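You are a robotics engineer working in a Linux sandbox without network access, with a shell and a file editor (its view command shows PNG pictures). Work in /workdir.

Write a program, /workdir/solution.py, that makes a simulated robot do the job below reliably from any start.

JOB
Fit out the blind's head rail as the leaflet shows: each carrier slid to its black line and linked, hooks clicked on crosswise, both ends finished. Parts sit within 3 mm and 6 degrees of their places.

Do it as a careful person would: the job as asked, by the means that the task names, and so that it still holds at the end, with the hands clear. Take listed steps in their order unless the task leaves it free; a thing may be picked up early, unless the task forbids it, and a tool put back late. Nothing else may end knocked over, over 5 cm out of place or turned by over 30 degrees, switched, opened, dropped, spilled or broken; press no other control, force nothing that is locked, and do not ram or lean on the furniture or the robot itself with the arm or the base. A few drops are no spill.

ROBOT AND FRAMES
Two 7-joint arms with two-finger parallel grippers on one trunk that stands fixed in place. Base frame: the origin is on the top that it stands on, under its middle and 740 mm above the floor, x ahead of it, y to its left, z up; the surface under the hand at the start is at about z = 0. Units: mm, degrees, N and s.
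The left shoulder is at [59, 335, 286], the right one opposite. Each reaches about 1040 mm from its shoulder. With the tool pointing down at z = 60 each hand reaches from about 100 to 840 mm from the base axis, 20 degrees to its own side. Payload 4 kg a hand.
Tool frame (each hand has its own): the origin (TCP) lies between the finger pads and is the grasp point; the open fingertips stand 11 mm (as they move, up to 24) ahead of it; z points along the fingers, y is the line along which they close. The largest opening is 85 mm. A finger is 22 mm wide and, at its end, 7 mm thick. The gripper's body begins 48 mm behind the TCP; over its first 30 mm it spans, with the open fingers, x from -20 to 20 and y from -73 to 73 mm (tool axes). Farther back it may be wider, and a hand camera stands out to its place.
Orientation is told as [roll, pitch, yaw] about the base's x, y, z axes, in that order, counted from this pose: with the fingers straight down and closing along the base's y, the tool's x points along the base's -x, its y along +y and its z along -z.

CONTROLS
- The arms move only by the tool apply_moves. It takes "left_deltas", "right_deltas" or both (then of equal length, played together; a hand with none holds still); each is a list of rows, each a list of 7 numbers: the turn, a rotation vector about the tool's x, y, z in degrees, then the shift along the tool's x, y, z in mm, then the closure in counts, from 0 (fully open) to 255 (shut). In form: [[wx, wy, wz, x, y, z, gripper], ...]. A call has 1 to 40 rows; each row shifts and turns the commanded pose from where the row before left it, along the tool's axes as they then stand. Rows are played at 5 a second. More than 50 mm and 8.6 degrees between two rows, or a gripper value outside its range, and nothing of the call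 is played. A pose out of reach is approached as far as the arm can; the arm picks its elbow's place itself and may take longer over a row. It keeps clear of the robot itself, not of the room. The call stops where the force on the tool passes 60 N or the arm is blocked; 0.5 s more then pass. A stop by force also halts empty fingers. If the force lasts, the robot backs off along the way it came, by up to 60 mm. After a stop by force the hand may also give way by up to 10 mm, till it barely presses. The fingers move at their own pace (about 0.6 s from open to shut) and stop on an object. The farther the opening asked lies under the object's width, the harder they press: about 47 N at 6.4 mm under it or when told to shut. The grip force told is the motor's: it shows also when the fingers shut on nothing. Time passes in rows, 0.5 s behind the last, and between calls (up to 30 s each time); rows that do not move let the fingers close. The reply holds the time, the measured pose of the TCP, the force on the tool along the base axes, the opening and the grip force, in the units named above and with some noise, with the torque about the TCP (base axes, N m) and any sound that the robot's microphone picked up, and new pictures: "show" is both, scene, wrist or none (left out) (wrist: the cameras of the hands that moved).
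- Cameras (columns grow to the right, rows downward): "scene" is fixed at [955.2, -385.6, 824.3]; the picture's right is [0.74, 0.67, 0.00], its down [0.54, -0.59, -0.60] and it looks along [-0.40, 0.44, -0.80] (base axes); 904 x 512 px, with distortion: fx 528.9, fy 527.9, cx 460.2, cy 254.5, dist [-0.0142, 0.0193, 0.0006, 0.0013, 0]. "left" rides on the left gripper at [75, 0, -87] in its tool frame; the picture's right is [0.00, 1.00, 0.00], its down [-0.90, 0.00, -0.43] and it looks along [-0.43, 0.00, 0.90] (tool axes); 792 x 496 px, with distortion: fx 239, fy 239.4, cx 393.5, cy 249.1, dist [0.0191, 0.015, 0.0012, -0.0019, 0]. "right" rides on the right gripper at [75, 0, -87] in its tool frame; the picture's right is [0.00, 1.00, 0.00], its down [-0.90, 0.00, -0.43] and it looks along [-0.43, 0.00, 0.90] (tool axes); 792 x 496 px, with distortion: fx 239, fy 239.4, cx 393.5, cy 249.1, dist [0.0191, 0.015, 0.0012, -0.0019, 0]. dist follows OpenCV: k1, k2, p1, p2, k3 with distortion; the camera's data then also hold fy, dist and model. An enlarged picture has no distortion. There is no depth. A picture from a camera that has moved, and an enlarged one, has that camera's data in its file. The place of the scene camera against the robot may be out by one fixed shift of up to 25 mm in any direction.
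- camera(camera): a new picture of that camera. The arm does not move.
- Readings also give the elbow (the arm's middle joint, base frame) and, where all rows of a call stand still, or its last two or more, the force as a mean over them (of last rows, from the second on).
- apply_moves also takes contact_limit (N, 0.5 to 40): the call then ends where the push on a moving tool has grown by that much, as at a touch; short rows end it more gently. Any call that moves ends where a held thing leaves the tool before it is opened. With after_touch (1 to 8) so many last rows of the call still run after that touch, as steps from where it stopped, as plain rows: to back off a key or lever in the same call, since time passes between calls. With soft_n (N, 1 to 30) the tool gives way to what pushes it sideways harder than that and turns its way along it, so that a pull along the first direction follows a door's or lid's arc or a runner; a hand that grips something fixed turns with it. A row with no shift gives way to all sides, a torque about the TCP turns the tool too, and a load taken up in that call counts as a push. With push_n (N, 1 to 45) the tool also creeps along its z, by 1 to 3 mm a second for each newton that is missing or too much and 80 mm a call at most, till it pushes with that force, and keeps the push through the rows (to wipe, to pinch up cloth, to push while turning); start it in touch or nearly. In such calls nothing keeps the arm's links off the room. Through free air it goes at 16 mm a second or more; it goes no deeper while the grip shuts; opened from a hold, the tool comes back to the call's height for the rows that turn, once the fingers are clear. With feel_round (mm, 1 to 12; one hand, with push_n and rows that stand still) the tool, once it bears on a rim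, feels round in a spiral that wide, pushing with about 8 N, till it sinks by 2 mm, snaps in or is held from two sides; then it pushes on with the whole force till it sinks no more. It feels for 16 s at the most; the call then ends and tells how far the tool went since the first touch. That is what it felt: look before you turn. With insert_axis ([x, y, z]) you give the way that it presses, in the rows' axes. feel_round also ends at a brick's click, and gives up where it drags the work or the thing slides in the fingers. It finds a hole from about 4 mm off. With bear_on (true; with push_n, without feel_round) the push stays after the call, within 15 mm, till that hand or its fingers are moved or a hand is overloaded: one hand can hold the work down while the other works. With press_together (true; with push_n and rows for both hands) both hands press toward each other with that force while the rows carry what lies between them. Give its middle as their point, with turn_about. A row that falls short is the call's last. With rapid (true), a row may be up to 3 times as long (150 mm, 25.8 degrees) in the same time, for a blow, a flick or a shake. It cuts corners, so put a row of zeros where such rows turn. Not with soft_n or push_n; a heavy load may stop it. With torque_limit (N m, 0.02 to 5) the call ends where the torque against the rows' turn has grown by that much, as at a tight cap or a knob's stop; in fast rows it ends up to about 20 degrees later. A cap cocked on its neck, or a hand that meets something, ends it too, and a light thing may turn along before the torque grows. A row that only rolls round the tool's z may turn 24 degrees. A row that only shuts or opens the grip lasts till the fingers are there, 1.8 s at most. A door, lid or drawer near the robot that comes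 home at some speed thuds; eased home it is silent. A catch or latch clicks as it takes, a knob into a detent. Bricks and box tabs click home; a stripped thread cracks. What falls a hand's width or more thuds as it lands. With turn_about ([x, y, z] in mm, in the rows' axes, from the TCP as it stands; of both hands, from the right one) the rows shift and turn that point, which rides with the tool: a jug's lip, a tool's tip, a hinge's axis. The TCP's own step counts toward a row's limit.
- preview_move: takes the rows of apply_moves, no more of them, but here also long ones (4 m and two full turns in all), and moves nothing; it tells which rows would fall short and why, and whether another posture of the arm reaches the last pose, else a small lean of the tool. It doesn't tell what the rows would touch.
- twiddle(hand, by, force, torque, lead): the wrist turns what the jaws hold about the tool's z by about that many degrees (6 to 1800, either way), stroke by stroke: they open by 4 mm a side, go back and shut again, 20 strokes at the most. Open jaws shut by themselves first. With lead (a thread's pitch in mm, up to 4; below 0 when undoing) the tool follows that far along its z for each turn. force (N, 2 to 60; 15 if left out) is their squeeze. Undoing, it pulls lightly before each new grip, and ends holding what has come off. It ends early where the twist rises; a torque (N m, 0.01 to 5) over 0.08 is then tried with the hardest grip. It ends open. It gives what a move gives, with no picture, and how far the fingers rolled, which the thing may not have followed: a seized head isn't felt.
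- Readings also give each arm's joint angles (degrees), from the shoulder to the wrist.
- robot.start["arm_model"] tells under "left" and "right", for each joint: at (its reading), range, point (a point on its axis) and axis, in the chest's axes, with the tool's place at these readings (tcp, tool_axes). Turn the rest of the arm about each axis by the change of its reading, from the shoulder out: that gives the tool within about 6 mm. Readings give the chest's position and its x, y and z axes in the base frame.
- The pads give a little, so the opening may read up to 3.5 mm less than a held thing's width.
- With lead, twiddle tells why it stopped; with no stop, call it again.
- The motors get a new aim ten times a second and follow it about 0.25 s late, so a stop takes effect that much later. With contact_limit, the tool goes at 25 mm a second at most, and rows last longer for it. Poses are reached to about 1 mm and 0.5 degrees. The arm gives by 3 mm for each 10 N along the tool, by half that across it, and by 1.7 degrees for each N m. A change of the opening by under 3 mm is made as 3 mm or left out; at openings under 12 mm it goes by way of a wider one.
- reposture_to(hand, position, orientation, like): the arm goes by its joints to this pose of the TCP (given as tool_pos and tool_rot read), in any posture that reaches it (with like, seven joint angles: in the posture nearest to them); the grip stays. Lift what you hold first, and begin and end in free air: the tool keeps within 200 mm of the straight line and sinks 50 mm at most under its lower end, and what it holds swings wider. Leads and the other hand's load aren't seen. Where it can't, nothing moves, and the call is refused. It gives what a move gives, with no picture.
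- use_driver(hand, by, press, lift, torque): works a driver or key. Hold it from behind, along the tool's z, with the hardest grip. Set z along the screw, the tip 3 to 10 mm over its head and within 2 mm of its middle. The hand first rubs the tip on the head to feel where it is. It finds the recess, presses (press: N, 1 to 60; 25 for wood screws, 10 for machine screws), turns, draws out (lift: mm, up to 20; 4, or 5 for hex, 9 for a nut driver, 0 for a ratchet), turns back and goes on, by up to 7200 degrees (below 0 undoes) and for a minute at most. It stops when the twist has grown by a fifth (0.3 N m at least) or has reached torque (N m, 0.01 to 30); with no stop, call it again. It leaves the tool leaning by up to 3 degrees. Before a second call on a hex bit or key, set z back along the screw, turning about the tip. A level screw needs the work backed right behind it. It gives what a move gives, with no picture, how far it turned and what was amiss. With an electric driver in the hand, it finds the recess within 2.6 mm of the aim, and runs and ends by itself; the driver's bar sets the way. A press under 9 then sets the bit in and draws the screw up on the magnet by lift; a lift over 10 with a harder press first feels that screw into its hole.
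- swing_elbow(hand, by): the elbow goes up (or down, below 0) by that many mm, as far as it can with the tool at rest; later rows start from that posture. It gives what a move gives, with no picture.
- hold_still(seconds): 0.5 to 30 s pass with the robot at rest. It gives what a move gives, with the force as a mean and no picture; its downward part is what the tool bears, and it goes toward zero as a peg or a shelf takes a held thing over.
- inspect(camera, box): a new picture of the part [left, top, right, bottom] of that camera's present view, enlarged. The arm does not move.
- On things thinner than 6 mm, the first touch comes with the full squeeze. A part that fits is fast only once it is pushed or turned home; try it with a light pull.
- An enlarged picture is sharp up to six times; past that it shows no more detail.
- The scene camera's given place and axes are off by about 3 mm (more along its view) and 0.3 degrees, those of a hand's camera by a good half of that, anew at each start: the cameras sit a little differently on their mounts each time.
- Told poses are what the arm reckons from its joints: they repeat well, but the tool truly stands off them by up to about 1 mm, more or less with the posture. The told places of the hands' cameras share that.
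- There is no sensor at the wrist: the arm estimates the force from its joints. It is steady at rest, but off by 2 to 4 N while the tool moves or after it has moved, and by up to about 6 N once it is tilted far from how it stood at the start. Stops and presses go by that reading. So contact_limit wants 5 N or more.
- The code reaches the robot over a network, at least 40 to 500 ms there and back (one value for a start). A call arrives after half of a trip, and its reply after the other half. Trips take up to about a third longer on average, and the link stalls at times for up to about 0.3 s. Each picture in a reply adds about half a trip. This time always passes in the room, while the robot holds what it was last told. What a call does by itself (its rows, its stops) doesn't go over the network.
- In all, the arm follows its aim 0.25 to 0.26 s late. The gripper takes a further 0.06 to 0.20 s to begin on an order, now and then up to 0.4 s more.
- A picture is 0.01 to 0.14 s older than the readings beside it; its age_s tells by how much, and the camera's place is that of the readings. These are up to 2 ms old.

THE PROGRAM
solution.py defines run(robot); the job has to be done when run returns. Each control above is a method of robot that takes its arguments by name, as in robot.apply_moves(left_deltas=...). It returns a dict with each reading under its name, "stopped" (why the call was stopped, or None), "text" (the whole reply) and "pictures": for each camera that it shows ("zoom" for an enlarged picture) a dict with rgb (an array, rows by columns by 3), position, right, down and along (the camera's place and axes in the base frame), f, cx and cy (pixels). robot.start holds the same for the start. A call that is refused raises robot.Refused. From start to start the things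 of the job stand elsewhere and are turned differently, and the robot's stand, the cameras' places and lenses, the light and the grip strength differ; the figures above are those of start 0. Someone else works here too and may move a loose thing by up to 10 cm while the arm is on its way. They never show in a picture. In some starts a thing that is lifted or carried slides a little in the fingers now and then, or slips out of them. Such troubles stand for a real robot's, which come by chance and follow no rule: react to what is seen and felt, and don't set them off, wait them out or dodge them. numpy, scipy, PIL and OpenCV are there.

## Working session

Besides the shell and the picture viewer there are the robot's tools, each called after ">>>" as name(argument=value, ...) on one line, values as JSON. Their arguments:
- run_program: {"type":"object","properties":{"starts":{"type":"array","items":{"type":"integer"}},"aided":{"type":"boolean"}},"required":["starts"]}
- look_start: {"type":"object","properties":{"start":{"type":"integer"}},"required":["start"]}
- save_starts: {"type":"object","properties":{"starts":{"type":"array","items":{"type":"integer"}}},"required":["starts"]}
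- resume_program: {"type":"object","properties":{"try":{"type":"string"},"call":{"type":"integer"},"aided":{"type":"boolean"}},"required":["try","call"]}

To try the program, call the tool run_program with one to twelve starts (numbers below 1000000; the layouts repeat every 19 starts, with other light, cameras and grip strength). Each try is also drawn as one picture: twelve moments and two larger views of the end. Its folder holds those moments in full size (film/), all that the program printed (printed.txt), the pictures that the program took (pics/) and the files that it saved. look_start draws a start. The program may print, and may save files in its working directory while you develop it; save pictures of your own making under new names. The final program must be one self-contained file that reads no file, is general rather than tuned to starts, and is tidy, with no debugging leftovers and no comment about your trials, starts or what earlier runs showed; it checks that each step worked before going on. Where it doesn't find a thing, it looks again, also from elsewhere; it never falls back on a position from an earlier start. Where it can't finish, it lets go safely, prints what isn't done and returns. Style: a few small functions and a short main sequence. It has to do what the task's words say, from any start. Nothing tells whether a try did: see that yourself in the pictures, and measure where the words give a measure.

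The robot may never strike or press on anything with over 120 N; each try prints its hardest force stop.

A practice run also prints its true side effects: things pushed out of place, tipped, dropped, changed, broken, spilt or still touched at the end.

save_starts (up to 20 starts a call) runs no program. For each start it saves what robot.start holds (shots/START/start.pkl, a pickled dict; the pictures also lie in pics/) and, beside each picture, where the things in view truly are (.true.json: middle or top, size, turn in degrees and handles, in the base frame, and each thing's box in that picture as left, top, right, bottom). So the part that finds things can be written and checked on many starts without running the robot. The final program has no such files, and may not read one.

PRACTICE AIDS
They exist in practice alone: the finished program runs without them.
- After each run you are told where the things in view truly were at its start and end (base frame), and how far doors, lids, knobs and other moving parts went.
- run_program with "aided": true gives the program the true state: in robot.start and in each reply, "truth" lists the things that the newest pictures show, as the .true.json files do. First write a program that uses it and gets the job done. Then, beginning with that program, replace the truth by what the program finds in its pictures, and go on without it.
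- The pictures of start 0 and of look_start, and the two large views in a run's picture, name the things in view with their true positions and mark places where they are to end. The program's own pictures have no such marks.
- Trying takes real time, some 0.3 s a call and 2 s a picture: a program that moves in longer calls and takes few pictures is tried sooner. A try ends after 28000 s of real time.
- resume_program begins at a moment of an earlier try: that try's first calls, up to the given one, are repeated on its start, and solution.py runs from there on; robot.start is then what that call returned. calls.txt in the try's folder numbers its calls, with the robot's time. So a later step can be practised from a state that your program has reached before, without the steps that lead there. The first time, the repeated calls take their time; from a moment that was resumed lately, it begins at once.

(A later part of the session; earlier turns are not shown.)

View /tmp/a.png

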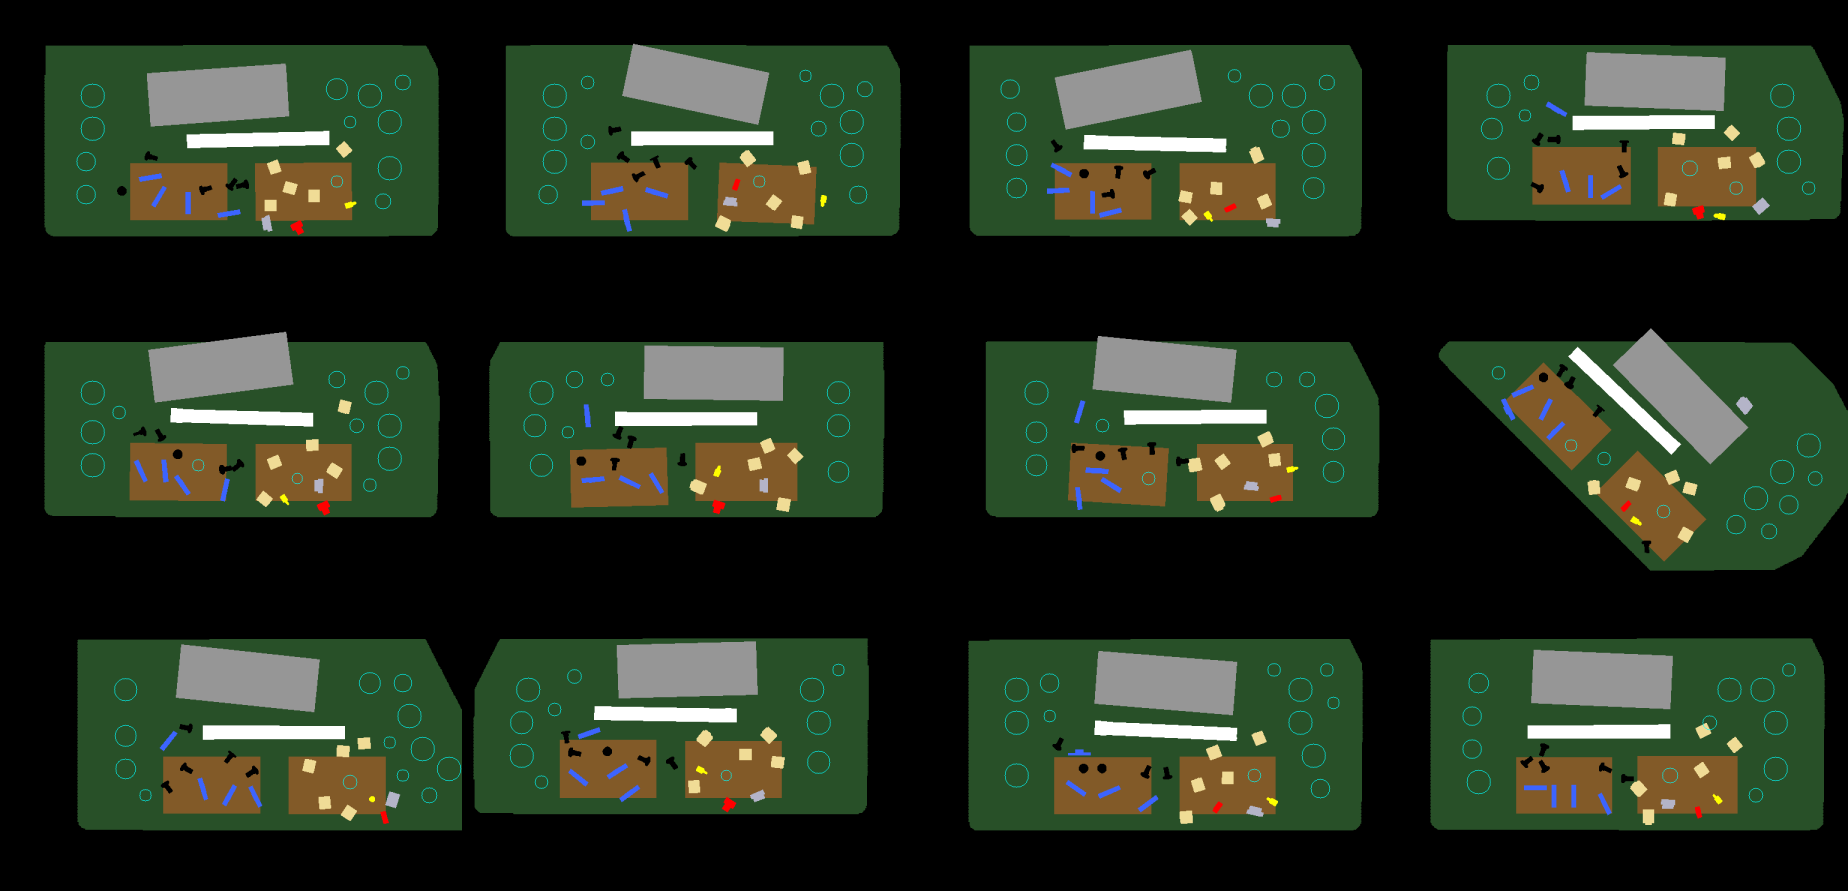

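```bash
cd /workdir; ls; wc -l src/*.py; cat src/a_geo.py src/b_view.py
```

```text
__pycache__
cal.py
collect.py
dev.py
dev2.py
lib0.py
meas2.py
measure.py
mont.py
off.py
pads.py
pfit.py
pics
runs
shots
show.py
solution.py
src
start0
t1.py
t2.py
t3.py
t4.py
t5.py
t6.py
x1.py
xlib.py
zm.py
  149 src/a_geo.py
  171 src/b_view.py
   91 src/c_parts.py
  102 src/d_scene.py
  129 src/e_arm.py
  102 src/f_bench.py
   98 src/g_plan.py
  842 total
import collections
import copy
import functools
import itertools

import cv2
import numpy as np
from scipy.spatial import ConvexHull
from scipy.spatial.transform import Rotation

X, Y, Z = np.eye(3)
inv = np.linalg.inv


# ---------------------------------------------------------------- geometry

def pose(at=(0, 0, 0), axes=np.eye(3)):
    T = np.eye(4)
    T[:3, :3], T[:3, 3] = axes, at
    return T


def shift(x=0., y=0., z=0.):
    return pose((x, y, z))


def turn(vector, about=(0, 0, 0)):
    """Rotation by a rotation vector in degrees about a point."""
    R = Rotation.from_rotvec(np.array(vector, float), degrees=True).as_matrix()
    return pose(about - R @ about, R)


def turn_between(A, B):
    """Rotation vector from pose A to pose B, in degrees and A's axes."""
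    return Rotation.from_matrix(A[:3, :3].T @ B[:3, :3]).as_rotvec(degrees=True)


def blend(A, B, share):
    T = A @ turn(share * turn_between(A, B))
    T[:3, 3] += share * (B - A)[:3, 3]
    return T


def moved(T, points):
    return np.asarray(points, float) @ T[:3, :3].T + T[:3, 3]


def norm(v):
    return np.linalg.norm(v, axis=-1)


def unit(v):
    return v / (norm(v)[..., None] + 1e-12)


def angle(a, b):
    return np.degrees(np.arccos(np.clip(unit(a) @ unit(b), -1, 1)))


def box(x0, x1, y0, y1, z0, z1, radius=0.):
    """Corner points of a box, with rounded edges if a radius is given."""
    mid, half = np.array([x0 + x1, y0 + y1, z0 + z1]) / 2, np.abs([x1 - x0, y1 - y0, z1 - z0]) / 2
    signs = np.array(list(itertools.product((-1, 1), repeat=3)))
    bulge = unit(np.array(list(itertools.product((0., 1.), repeat=3)))[1:]) if radius else np.zeros((1, 3))
    return (mid + signs[:, None] * (half - radius + radius * bulge)).reshape(-1, 3)


def lathe(*rings, x=0., sides=24):
    """Corner points of a round body about z; each ring is (radius, height)."""
    a = np.arange(sides) * 2 * np.pi / sides
    return np.vstack([np.c_[x + r * np.cos(a), r * np.sin(a), np.full(sides, z)] for r, z in rings])


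def hole(at, normal, radius):
    """Outline of a round hole in a face."""
    u = unit(np.cross(normal, [.3, .5, .8]))
    a = np.arange(20)[:, None] * np.pi / 10
    return at + radius * (np.cos(a) * u + np.sin(a) * np.cross(normal, u)), normal


def patch(x0, x1, y0, y1, z, normal=Z):
    """Outline of a slot or a printed mark in a level face."""
    return np.array([[x0, y0, z], [x1, y0, z], [x1, y1, z], [x0, y1, z]], float), normal


class Shape:
    """A union of convex solids with outlines on its faces, sampled along its edges."""

    def __init__(self, solids, outlines=(), step=1.5):
        self.solids = [np.asarray(s, float) for s in solids]
        hulls = [ConvexHull(s) for s in self.solids]
        faces = [np.unique(h.equations.round(3), axis=0) for h in hulls]
        self.planes, self.first = np.vstack(faces), np.cumsum([0] + [len(f) for f in faces[:-1]])
        self.corners = np.vstack(self.solids)
        self.middle = (self.corners.min(0) + self.corners.max(0)) / 2
        self.radius = norm(self.corners - self.middle).max()
        edges = [(loop[i - 1], loop[i], n, n) for loop, n in outlines for i in range(len(loop))]
        for h in hulls:
            for i, k in itertools.product(range(len(h.simplices)), range(3)):
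                n, m = h.equations[i, :3], h.equations[h.neighbors[i, k], :3]
                if i < h.neighbors[i, k] and n @ m < .999:
                    edges.append((*h.points[np.delete(h.simplices[i], k)], n, m))
        rows = []
        for a, b, n, m in edges:
            count = int(np.ceil(norm(b - a) / step)) if norm(b - a) > .5 or n @ m == 1 else 0
            rows += [(*(a + (b - a) * (i + .5) / count), *unit(b - a), *n, *m, norm(b - a) / count)
                     for i in range(count)]
        rows = np.array(rows)
        p, n, m = rows[:, :3], rows[:, 6:9], rows[:, 9:12]
        drawn, crease = (n * m).sum(1) > .9999, (n * m).sum(1) < .8
        filled = sum(self.distance(p + .15 * unit(i * n + j * m + 1e-9)) < 0 for i in (-1, 1) for j in (-1, 1))
        keep = drawn | (self.distance(p) > -.05) & ~(crease & (filled % 2 == 0))
        self.points, self.tangents, self.faces = p[keep], rows[keep, 3:6], rows[keep, 6:12].reshape(-1, 2, 3)
        self.lengths, self.sharp = rows[keep, 12], (drawn | crease)[keep]

    def distance(self, points):
        """How far points lie outside the shape (a lower bound; below 0 inside)."""
        d = points @ self.planes[:, :3].T + self.planes[:, 3]
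        return np.maximum.reduceat(d, self.first, axis=1).min(1)

    def hides(self, points, eye, margin=-.25):
        """Which points the shape, grown by a margin, hides from the eye."""
        near = (points @ self.planes[:, :3].T + self.planes[:, 3] - margin).astype(np.float32)
        far = (self.planes[:, :3] @ eye + self.planes[:, 3] - margin).astype(np.float32)
        t = near / (near - far + 1e-9)
        enter = np.maximum.reduceat(np.where(near > 0, np.where(far > 0, 2, t), 0), self.first, axis=1)
        leave = np.minimum.reduceat(np.where((near <= 0) & (far > 0), t, 1), self.first, axis=1)
        return (enter < leave).any(1)

    def seen_edges(self, eye):
        """Indices of the edge samples that show from the eye."""
        front = np.einsum('ikj,ij->ik', self.faces, unit(eye - self.points)) > .01
        seen = np.flatnonzero((front[:, 0] != front[:, 1]) | self.sharp & front[:, 0])
        return seen[~self.hides(self.points[seen], eye)]


def gap(shape, T, other, U):
    """About how far apart two placed shapes are; below 0 where they overlap."""
    M = inv(T) @ U
    rough = max(shape.distance(moved(M, [other.middle]))[0] - other.radius,
                other.distance(moved(inv(M), [shape.middle]))[0] - shape.radius)
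    if rough > 25:
        return rough
    return min(shape.distance(moved(M, other.points)).min(), other.distance(moved(inv(M), shape.points)).min())


def best(results):
    """The pose and score with the highest score."""
    return max(results, key=lambda result: result[1])


# ---------------------------------------------------------------- fitting shapes to pictures

def camera_pose(picture):
    axes = np.c_[picture['right'], picture['down'], picture['along']]
    return pose(picture['position'], Rotation.from_matrix(axes).as_matrix())


class View:
    """A picture without distortion, its camera's pose and the shapes that block its sight."""

    def __init__(self, picture, correction=np.eye(4)):
        self.rgb, self.f = picture['rgb'], picture['f']
        self.centre = np.array([picture['cx'], picture['cy']])
        if 'dist' in picture:
            K = np.array([[self.f, 0, picture['cx']], [0, picture['fy'], picture['cy']], [0, 0, 1]])
            square = K.copy()
            square[1, 1] = self.f
            self.rgb = cv2.undistort(self.rgb, K, np.asarray(picture['dist']), None, square)
        self.pose = camera_pose(picture) @ correction
        self.blockers, self.tensors, self.maps, self.focus = [], {}, {}, None

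    def within(self, mask):
        """The same view, with only the edges in or beside a mask."""
        view = copy.copy(self)
        view.tensors, view.maps, view.focus = {}, {}, cv2.dilate(np.float32(mask), np.ones((9, 9)))
        return view

    @property
    def eye(self):
        return self.pose[:3, 3]

    def project(self, points):
        p = (np.asarray(points, float) - self.eye) @ self.pose[:3, :3]
        return p[..., :2] / np.maximum(p[..., 2:], 1) * self.f + self.centre

    def on_level(self, pixels, z):
        """Where the rays through pixels meet a height."""
        uv = (np.asarray(pixels, float) - self.centre) / self.f
        rays = np.concatenate([uv, np.ones_like(uv[..., :1])], -1) @ self.pose[:3, :3].T
        return self.eye + rays * (z - self.eye[2]) / np.minimum(rays[..., 2:], -1e-3)

    def pixels_per_mm(self, point):
        return self.f / max((point - self.eye) @ self.pose[:3, 2], 1)

    def shows(self, points, border=3):
        """Which points lie in the picture and behind no blocker."""
        uv = self.project(points)
        ok = ((uv > border) & (uv < np.array(self.rgb.shape[1::-1]) - 1 - border)).all(1)
        for shape, T in self.blockers:
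            if ok.any():
                ok[ok] = ~shape.hides(moved(inv(T), points[ok]), moved(inv(T), self.eye), .4)
        return ok

    def tensor(self, level):
        """Products of the colour gradients in the picture halved so many times."""
        if level not in self.tensors:
            image = np.sqrt(self.rgb.astype(np.float32) + 6)
            for _ in range(level):
                image = cv2.pyrDown(image)
            image = cv2.GaussianBlur(image, (0, 0), .7 if level else 1.1)
            gx, gy = (cv2.Sobel(image, cv2.CV_32F, d, 1 - d, scale=1 / 8) for d in (1, 0))
            self.tensors[level] = np.dstack([(gx * gx).sum(2), (gx * gy).sum(2), (gy * gy).sum(2)])
            if self.focus is not None:
                self.tensors[level] *= cv2.resize(self.focus, image.shape[1::-1])[..., None]
        return self.tensors[level]

    def edge_maps(self, level):
        """How likely an edge is at each pixel of that halved picture, for twelve directions."""
        if level not in self.maps:
            a = np.arange(12) * np.pi / 12
            squares = [contrast(self.tensor(level), n) ** 2 for n in np.c_[np.cos(a), np.sin(a)]]
            self.maps[level] = np.pad(np.float32([c / (c + .15 ** 2) for c in squares]), ((0, 0), (99, 99), (99, 99)))
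        return self.maps[level]

    def edges(self, shape, T):
        """The shape's visible edge samples: points, their pixels, normals in the picture, weights."""
        seen = shape.seen_edges(moved(inv(T), self.eye))
        seen = seen[self.shows(moved(T, shape.points[seen]))]
        points = moved(T, shape.points[seen])
        uv = self.project(points)
        along = self.project(points + shape.tangents[seen] @ T[:3, :3].T) - uv
        weights = shape.lengths[seen] * norm(along) / self.pixels_per_mm(moved(T, shape.middle))
        return points, uv, unit(along[:, ::-1] * [1, -1]), weights


def contrast(tensor, normals):
    """Strength of the edges that run square to the normals."""
    nx, ny = normals[..., 0], normals[..., 1]
    across = nx * nx * tensor[..., 0] + 2 * nx * ny * tensor[..., 1] + ny * ny * tensor[..., 2]
    return np.sqrt(np.maximum(across - 4 * (tensor[..., 0] + tensor[..., 2] - across), 0))


def nearest_edges(view, uv, normals, reach):
    """Offsets (pixels) and strengths (0 to 1) of the best edges within reach along the normals."""
    level = int(np.clip(np.log2(reach / 3), 0, 3))
    size = 2 ** level
    taps = np.arange(-int(reach / size) - 2, int(reach / size) + 3)
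    at = (uv[:, None] / size + taps[:, None] * normals[:, None]).astype(np.float32)
    c = contrast(cv2.remap(view.tensor(level), at, None, cv2.INTER_LINEAR), normals[:, None])
    before, mid, after = c[:, :-2], c[:, 1:-1], c[:, 2:]
    peak = (mid > before) & (mid >= after)
    offsets = size * (taps[1:-1] + peak * .5 * (after - before) / np.maximum(2 * mid - before - after, 1e-6))
    strengths = peak * mid ** 2 / (mid ** 2 + .07 ** 2)
    best = (strengths * mid ** .25 * np.exp(-(offsets / reach) ** 2)).argmax(1)[:, None]
    return np.take_along_axis(offsets, best, 1)[:, 0], np.take_along_axis(strengths, best, 1)[:, 0]


def fit(shape, T, views, reaches=(3, 2, 1.2, .7, .4), slack=(20, 20, 20, 30, 30, 30)):
    """Moves a shape onto the edges in the views, within ever shorter reaches (mm).

    slack is how freely it shifts (mm) and turns (degrees) in its own axes.
    Returns the pose and the share of its edges that the pictures bear out."""
    start, hold = T, np.diag(1 / np.square(slack))
    for reach in reaches:
        samples = []
        for view in views:
            points, uv, normals, weights = view.edges(shape, T)
            if len(points):
                scale = view.pixels_per_mm(moved(T, shape.middle))
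                wide = max(reach * scale, 1.5)
                offsets, strengths = nearest_edges(view, uv, normals, wide)
                local, goal = moved(inv(T), points), (uv * normals).sum(1) + offsets
                samples.append((view, local, normals, goal, weights, strengths, scale, wide))
        if not samples:
            return T, 0.
        for _ in range(3):
            H, found, total = hold.copy(), 0., 1e-9
            g = hold @ np.r_[moved(inv(T) @ start, shape.middle) - shape.middle, turn_between(T, start)]
            for view, local, normals, goal, weights, strengths, scale, wide in samples:
                points = moved(T, local)
                miss = goal - (view.project(points) * normals).sum(1)
                p = (points - view.eye) @ view.pose[:3, :3]
                slope = np.c_[normals, -(normals * p[:, :2]).sum(1) / p[:, 2]] * view.f / p[:, 2:] / scale
                slope = slope @ view.pose[:3, :3].T @ T[:3, :3]
                J = np.c_[slope, np.radians(np.cross(local - shape.middle, slope))]
                w = weights * strengths / (1 + (miss / wide * 2) ** 2) ** 2
                H, g = H + J.T * w @ J, g + J.T * w @ miss / scale
                found += (weights * strengths * np.exp(-(miss / wide) ** 2)).sum()
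                total += weights.sum()
            step = np.linalg.solve(H, g)
            T = T @ shift(*step[:3]) @ turn(step[3:], shape.middle)
    return T, found / total


def search(shape, poses, views, spans, grain=1.):
    """Shifts each pose within the spans to where most of its edges show; returns the poses, best first."""
    steps = np.stack(np.meshgrid(*(np.arange(-(s // grain), s // grain + 1) * grain for s in spans)), -1).reshape(-1, 3)
    middle, layers, results = moved(poses[0], shape.middle), [], []
    for view in views:
        level = int(np.clip(np.round(np.log2(view.pixels_per_mm(middle) * grain)), 0, 4))
        du, dv = np.clip(np.rint((view.project(middle + steps) - view.project(middle)) / 2 ** level), -98, 98).astype(int).T
        size = np.ptp(dv) + 1, np.ptp(du) + 1
        windows = np.lib.stride_tricks.sliding_window_view(view.edge_maps(level), size, axis=(1, 2))
        layers.append((view, 2 ** level, windows, [99 + du.min(), 99 + dv.min()], dv - dv.min(), du - du.min()))
    for T in poses:
        found, total = np.zeros(len(steps)), 1e-9
        for view, size, windows, corner, dv, du in layers:
            _, uv, normals, weights = view.edges(shape, T)
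            u, v = (np.rint(uv / size).astype(int) + corner).T
            directions = np.rint(np.arctan2(normals[:, 1], normals[:, 0]) * 12 / np.pi).astype(int) % 12
            found += np.tensordot(np.float32(weights), windows[directions, v, u], 1)[dv, du]
            total += weights.sum()
        results.append((found.max() / total, shift(*steps[found.argmax()]) @ T))
    return [T for _, T in sorted(results, key=lambda r: -r[0])]


def locate(shape, poses, views, spans, grain=1., tries=6, **options):
    """The best fit among the most promising poses, with its score."""
    return best(fit(shape, T, views, **options) for T in search(shape, poses, views, spans, grain)[:tries])
```

```bash
cd /workdir; cat src/c_parts.py src/d_scene.py
```

```text
# ---------------------------------------------------------------- the parts
# Each part's own axes are those it has in the finished rail: x toward the open end, z up.

def slider(half, *extras):
    return Shape([box(-half, half, -16.5, 16.5, 0, 19, 1.3), box(-half, half, -9.5, 9.5, 16, 36), *extras],
                 [hole(np.array([s * half, 0, 9.5]), s * X, 3.9) for s in SIDES])


def tip_length(opening):
    """How far the fingertips stand ahead of the TCP."""
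    return np.sqrt(57.15 ** 2 - (opening / 2 - 4.9) ** 2) - 32.05


def pads(opening):
    """The two finger pads in the tool's axes."""
    tip, inner, a = tip_length(opening), opening / 2, np.radians(np.arange(0, 91, 22.5))
    rim = [(11, tip - 37.4), *zip(6.2 + 4.8 * np.cos(a), tip - 4.8 + 4.8 * np.sin(a))]
    seam = np.array([[11, inner + 1.55, tip - 37.4], [11, inner + 1.55, tip - 4.8]])
    return Shape([[(k * x, s * y, z) for x, z in rim for k in SIDES for y in (inner, inner + 6.6)] for s in SIDES],
                 [(seam * [1, s, 1], X) for s in SIDES], step=1)


@functools.cache
def hand(opening, whole=True):
    """The gripper in the tool's axes: whole, or just what its own camera can see."""
    pad = [(x, y, z) for x, z in ((6.2, 0), (9.6, 1.4), (11, 4.8), (11, 38)) for y in (0, 6.6)]
    lever = [(11, 6, 20), (11, 6.6, 6), (11, 15, 14), (13.5, 31, 45), (13.5, 31, 60), (13.5, 3, 60)]
    fingers = [[(k * x, s * (opening / 2 + y), tip_length(opening) - z) for x, y, z in outline for k in SIDES]
               for outline in (pad, lever) for s in SIDES]
    body = [box(-40, 40, -46, 46, -310, -78), box(30, 98, -24, 24, -205, -72)]
    return Shape(fingers + [box(-20, 20, -73, 73, -90, -44)] + body * whole, step=4)


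class Kind:
    """A kind of part: its shape and colour, the sides it can lie on and the handles it can be held by.

    A rest is a direction that points down, the upright one first; the first few (steady) serve to set it down.
    A handle is a closing direction, a width and a middle; the first is the one that it is fitted by."""

    def __init__(self, name, shape, colour, rests, steady, handles, depth, two_way=True):
        self.name, self.shape, self.colour, self.handles, self.depth = name, shape, colour, handles, depth
        self.steady, self.twins = steady, [np.eye(4), turn(180 * Z)][:1 + two_way]
        self.rests = []
        for down in unit(np.array(rests, float)):
            T = turn(angle(down, -Z) * unit(np.cross(down, -Z) + 1e-6 * X))
            self.rests.append(shift(*-moved(T, shape.middle)[:2], -moved(T, shape.corners)[:, 2].min()) @ T)

    def lying(self, step, sides=None):
        """Its poses at rest on the origin, turned in steps of so many degrees."""
        return np.array([turn(yaw * Z) @ rest for rest in self.rests[:sides] for yaw in range(0, 360, step)])


SIDES = (-1, 1)
LENGTH, LINES, SPINDLE, FLOOR = 430., np.linspace(54.2, 379.5, 5), 14.8, 3.1
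ROUND = [np.array([np.cos(a), np.sin(a), 0]) for a in np.arange(6) * np.pi / 6]
LEAFLET = Shape([[(x, y, z) for y in (-210, 210) for x, z in ((0, 0), (-148.5, 257), (-160, 0))]], step=4)
RAIL = Shape([box(0, 34, -20.7, 20.7, 0, 32), lathe((3, 32), (3, 43), (2, 44), x=SPINDLE),
              box(34, LENGTH, -19.8, 19.8, 0, FLOOR),
              moved(shift(z=13) @ turn(90 * Y), lathe((3, 34), (3, 425.2), (1, 427.2), sides=16)),
              *(box(34, LENGTH, s * 16.95, s * 19.8, FLOOR, 23.3) for s in SIDES),
              *(box(34, LENGTH, s * 10.45, s * 19.8, 23.3, 26) for s in SIDES)],
             [patch(x - .95, x + .95, s * 11.4, s * 18.9, 26) for x in LINES for s in SIDES], step=2)
CARRIER = Kind('carrier', slider(18, lathe((4.8, 36), (4.8, 40.6)), lathe((3, 40.6), (3, 48), (2, 49)),
                                 *(lathe((2.2, 36), (2.2, 39.1), (.8, 40.8), x=s * 14.45, sides=12) for s in SIDES)),
               'beige', [-Z, X, Y, (0, 17, 7)], 2, [(Y, 19, 30 * Z), (Y, 33, 11 * Z), (X, 36, 22 * Z)], 5)
STOP = Kind('end stop', slider(7), 'red', [-Z, X, Y, (0, 17, 7), Z], 2,
            [(Y, 19, 30 * Z), (Y, 33, 10 * Z), (X, 14, 20 * Z)], 5)
PLUG = Kind('end plug', Shape([box(0, 11.9, -20.7, 20.7, .3, 31.7), box(-11.8, 0, -16.4, 16.4, 4.2, 22)],
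                              [hole(np.array([-11.8, 0, 13]), -X, 3.9)]),
            'grey', [-Z, X, Y, -Y, Z, -X, (-3.9, 0, -11.8), (-9.7, 0, 11.8)], 4,
            [(Y, 41.4, (9, 0, 20)), (Y, 41.4, (6, 0, 14)), (X, 23.7, 14 * Z), (Z, 31.4, (6, 0, 16))], 8, two_way=False)
LINK = Kind('link', Shape([box(-33.5, 33.5, -6.5, 6.5, 0, 4), box(-11.9, 11.9, -6.5, 6.5, 4, 13.8)],
                          [patch(s * 21, s * 31, -2.9, 2.9, z, n) for s in SIDES for z, n in ((4, Z), (0, -Z))]),
            'blue', [-Z, Y, Z], 2, [(Y, 13, 8 * Z), (X, 23.8, 10 * Z), (X, 67, 2 * Z), (Z, 13.8, 7 * Z)], 5.5)
HOOK = Kind('hook', Shape([lathe((13.5, 0), (13.5, 3), sides=32), lathe((7, 3), (7, 12.4), (6.3, 13)),
                           *(box(s * .9, s * 3.1, -6, 6, 13, 33) for s in SIDES)], [hole(0 * Z, -Z, 4.05)]),
            'black', [-Z, (30, 0, 10.4), (0, 30, 7.5)], 3,
            [(X, 6.2, 23 * Z), (Y, 12, 21 * Z), *((ROUND[i], 13.5, 21 * Z) for i in (1, 2, 4, 5)),
             (Z, 33, 16.5 * Z), (X, 27, 1.5 * Z), (Y, 27, 1.5 * Z)], 9)
EYE = Kind('wand eye', Shape([lathe((8, 0), (8, 18.5), (6.5, 20)),
                              moved(shift(z=25.1) @ turn(90 * X), lathe((7, -2), (7, 2)))],
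                             [hole(0 * Z, -Z, 4.05), *(hole(np.array([0, 2 * s, 25.1]), s * Y, 4) for s in SIDES)]),
           'yellow', [-Z, *ROUND], 7, [(Y, 4, 26 * Z), *((a, 16, 11 * Z) for a in ROUND)], 4.8)
SLIDERS = CARRIER, STOP, PLUG
LANE = Shape([box(LENGTH, LENGTH + 62, -40, 40, -5, 60)], step=4)
MIDWAYS = (LINES[1:] + LINES[:-1]) / 2
SEATS = [*((CARRIER, shift(x, 0, FLOOR)) for x in LINES), (STOP, shift(LENGTH - 19.2, 0, FLOOR)), (PLUG, shift(LENGTH)),
         *((LINK, shift(x, 0, FLOOR + 36)) for x in MIDWAYS), *((HOOK, shift(x, 0, FLOOR + 40.4)) for x in LINES),
         (EYE, shift(SPINDLE, 0, 32))]


# ---------------------------------------------------------------- finding things

CELL, BOARD, LEVEL = 2.5, 8., (20, 20, .01, .01, .01, 10)
GRID = np.dstack(np.meshgrid(np.arange(50, 920, CELL), np.arange(-720, 720, CELL), indexing='ij'))


def colours(view):
    """Masks of the colours of the job, judged against the green of the table."""
    red, green, blue = np.log(cv2.GaussianBlur(view.rgb, (0, 0), 1.2) + np.float32(8)).transpose(2, 0, 1)
    tints, table = np.dstack([red - blue, green - (red + blue) / 2, green]), np.array([.15, .12, 4.8])
    for _ in range(4):
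        table = np.median(np.vstack([table, tints[::5, ::5][(abs(tints[::5, ::5] - table) < [.2, .05, .7]).all(2)]]), 0)
    warm, leafy, bright = (tints - table).transpose(2, 0, 1)
    hue = leafy - np.interp(warm, (.2, .35, .5, .7, 1), (-.075, -.03, 0, .02, .04))
    beige = hue > np.median(np.r_[hue[(warm > .3) & (abs(hue) < .05) & (bright > 0)], np.full(9000, -.02)]) + .022
    plain = (leafy < -.065) & (leafy > -.35) & (warm > -.4) & (warm < np.where(bright < -1, .7, .2))
    masks = dict(table=(abs(warm) < .14) & (abs(leafy) < .06) & (bright > -1), wood=(warm > .25) & (leafy > -.1) & ~beige,
                 plain=plain, white=plain & (bright > 0), grey=plain & (bright > -.7), black=plain & (bright < -.4),
                 blue=warm < -.45, red=(leafy < -.35) & (warm > .6), yellow=(leafy > .14) & (warm > .6),
                 beige=beige & (warm > .15) & (leafy < .14))
    return {name: cv2.morphologyEx(np.uint8(mask), cv2.MORPH_OPEN, np.ones((3, 3))) for name, mask in masks.items()}


def chart(views, masks, z):
    """A map at a height: the share of the views in which each cell lies in the view's mask."""
    found = seen = 0
    for view, mask in zip(views, masks):
        uv = np.float32(view.project(np.insert(GRID, 2, z, axis=2)))
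        found = found + cv2.remap(np.float32(mask), uv, None, cv2.INTER_NEAREST)
        seen = seen + cv2.remap(np.ones(mask.shape, np.float32), uv, None, cv2.INTER_NEAREST)
    return found / np.maximum(seen, 1)


def patches(mask, least):
    """The places of the cells in each patch of a map that covers at least so many square mm, largest first."""
    _, labels, stats, _ = cv2.connectedComponentsWithStats(np.uint8(mask))
    areas = stats[1:, cv2.CC_STAT_AREA] * CELL ** 2
    return [np.float32(GRID[labels == i + 1]) for i in np.argsort(-areas) if areas[i] > least]


def placings(image, fields):
    """Level poses, one for each heading and best first, whose weighted fields gather the most of a map."""
    x, y = np.meshgrid(*[np.arange(-240, 241, 2 * CELL)] * 2, indexing='ij')
    pattern = np.float32(sum(w * ((x0 <= x) & (x <= x1) & (y0 <= abs(y)) & (abs(y) <= y1)) for x0, x1, y0, y1, w in fields))
    image, results = cv2.blur(np.float32(image), (2, 2))[::2, ::2], []
    for heading in np.arange(0, 360, 1.5):
        turned = cv2.warpAffine(pattern, cv2.getRotationMatrix2D((48, 48), heading, 1), pattern.shape)
        sums = cv2.filter2D(image, -1, turned, borderType=cv2.BORDER_CONSTANT)
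        results.append((sums.max(), shift(*GRID[::2, ::2].reshape(-1, 2)[sums.argmax()]) @ turn(heading * Z)))
    return [T for _, T in sorted(results, key=lambda r: -r[0])]


def silhouette(view, shape, T, margin=0.):
    """The pixels that a shape covers, with a margin in mm."""
    mask = np.zeros(view.rgb.shape[:2], np.uint8)
    for solid in shape.solids:
        cv2.fillConvexPoly(mask, cv2.convexHull(np.int32(np.clip(view.project(moved(T, solid)), -9999, 9999))), 1)
    return cv2.dilate(mask, np.ones([1 + 2 * int(margin * view.pixels_per_mm(moved(T, shape.middle)))] * 2))


def identify(shape, poses, views, spans, grain, reaches, breadth):
    """The pose and score of a part: the likeliest of the poses are also tried at a tilt."""
    poses = search(shape, poses, views, spans, 2.)[:breadth]
    tilts = [turn(a * X + b * Y + c * Z) for a, b, c in itertools.product((-16, 0, 16), (-16, 0, 16), (-7, 7))]
    for T in list(poses):
        middle = shift(*moved(T, shape.middle))
        poses += search(shape, [middle @ tilt @ inv(middle) @ T for tilt in tilts], views, (6, 6, 6), grain)[:1]
    return best(fit(shape, T, views, reaches) for T in poses)


def find_rail(views, whites, greens):
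    """Two white lips with a block at one end, amid the green."""
    fields = [(-215, 215, 10, 20, 1), (-215, -181, 0, 10, 1), (-215, 215, 25, 35, -.5),
              (-235, -218, 0, 20, -1), (218, 235, 10, 20, -1)]
    T = placings(chart(views, whites, 26) - chart(views, greens, 26), fields)[0]
    poses = [T @ turn(a * Z) @ shift(-LENGTH / 2) for a in (-1, 0, 1, 179, 180, 181)]
    return locate(RAIL, poses, views, (10, 10, 0), 1.5, 4, reaches=(4, 3, 2, 1.4), slack=LEVEL)


def find_leaflet(views, plains, greens):
    """A wide colourless field with a straight front edge."""
    fields = [(-100, 0, 0, 210, .3), (3, 15, 0, 225, -2), (-30, 0, 213, 240, -2)]
    T = placings(chart(views, plains, 0) - chart(views, greens, 0), fields)[0]
    return fit(LEAFLET, T, views, (8, 5, 3), LEVEL)


def find_table(views, greens):
    """A map of how far each cell lies inside the table's edge."""
    cells = patches(cv2.erode(np.uint8(chart(views, greens, 0) > .7), np.ones((3, 3))), 0)[0]
    outline = np.int32((cv2.convexHull(cells) - GRID[0, 0])[..., ::-1] / CELL)
    inside = cv2.fillConvexPoly(np.zeros(GRID.shape[:2], np.uint8), outline, 1)
    return CELL * cv2.distanceTransform(inside * (norm(GRID) > 130), cv2.DIST_L2, 5)


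def find_boards(views, woods, table):
    """The shapes of the boards that lie on the table."""
    cells = cv2.erode(np.uint8((chart(views, woods, BOARD) > .6) & (table > 3)), np.ones((2, 2)))
    outlines = [cv2.boxPoints(cv2.minAreaRect(p))
                for p in patches(cv2.morphologyEx(cells, cv2.MORPH_CLOSE, np.ones((9, 9))), 8000)]
    return [Shape([[(*(p + 3 * unit(p - o.mean(0))), z) for p in o for z in (-9, BOARD)]], step=4) for o in outlines]
```

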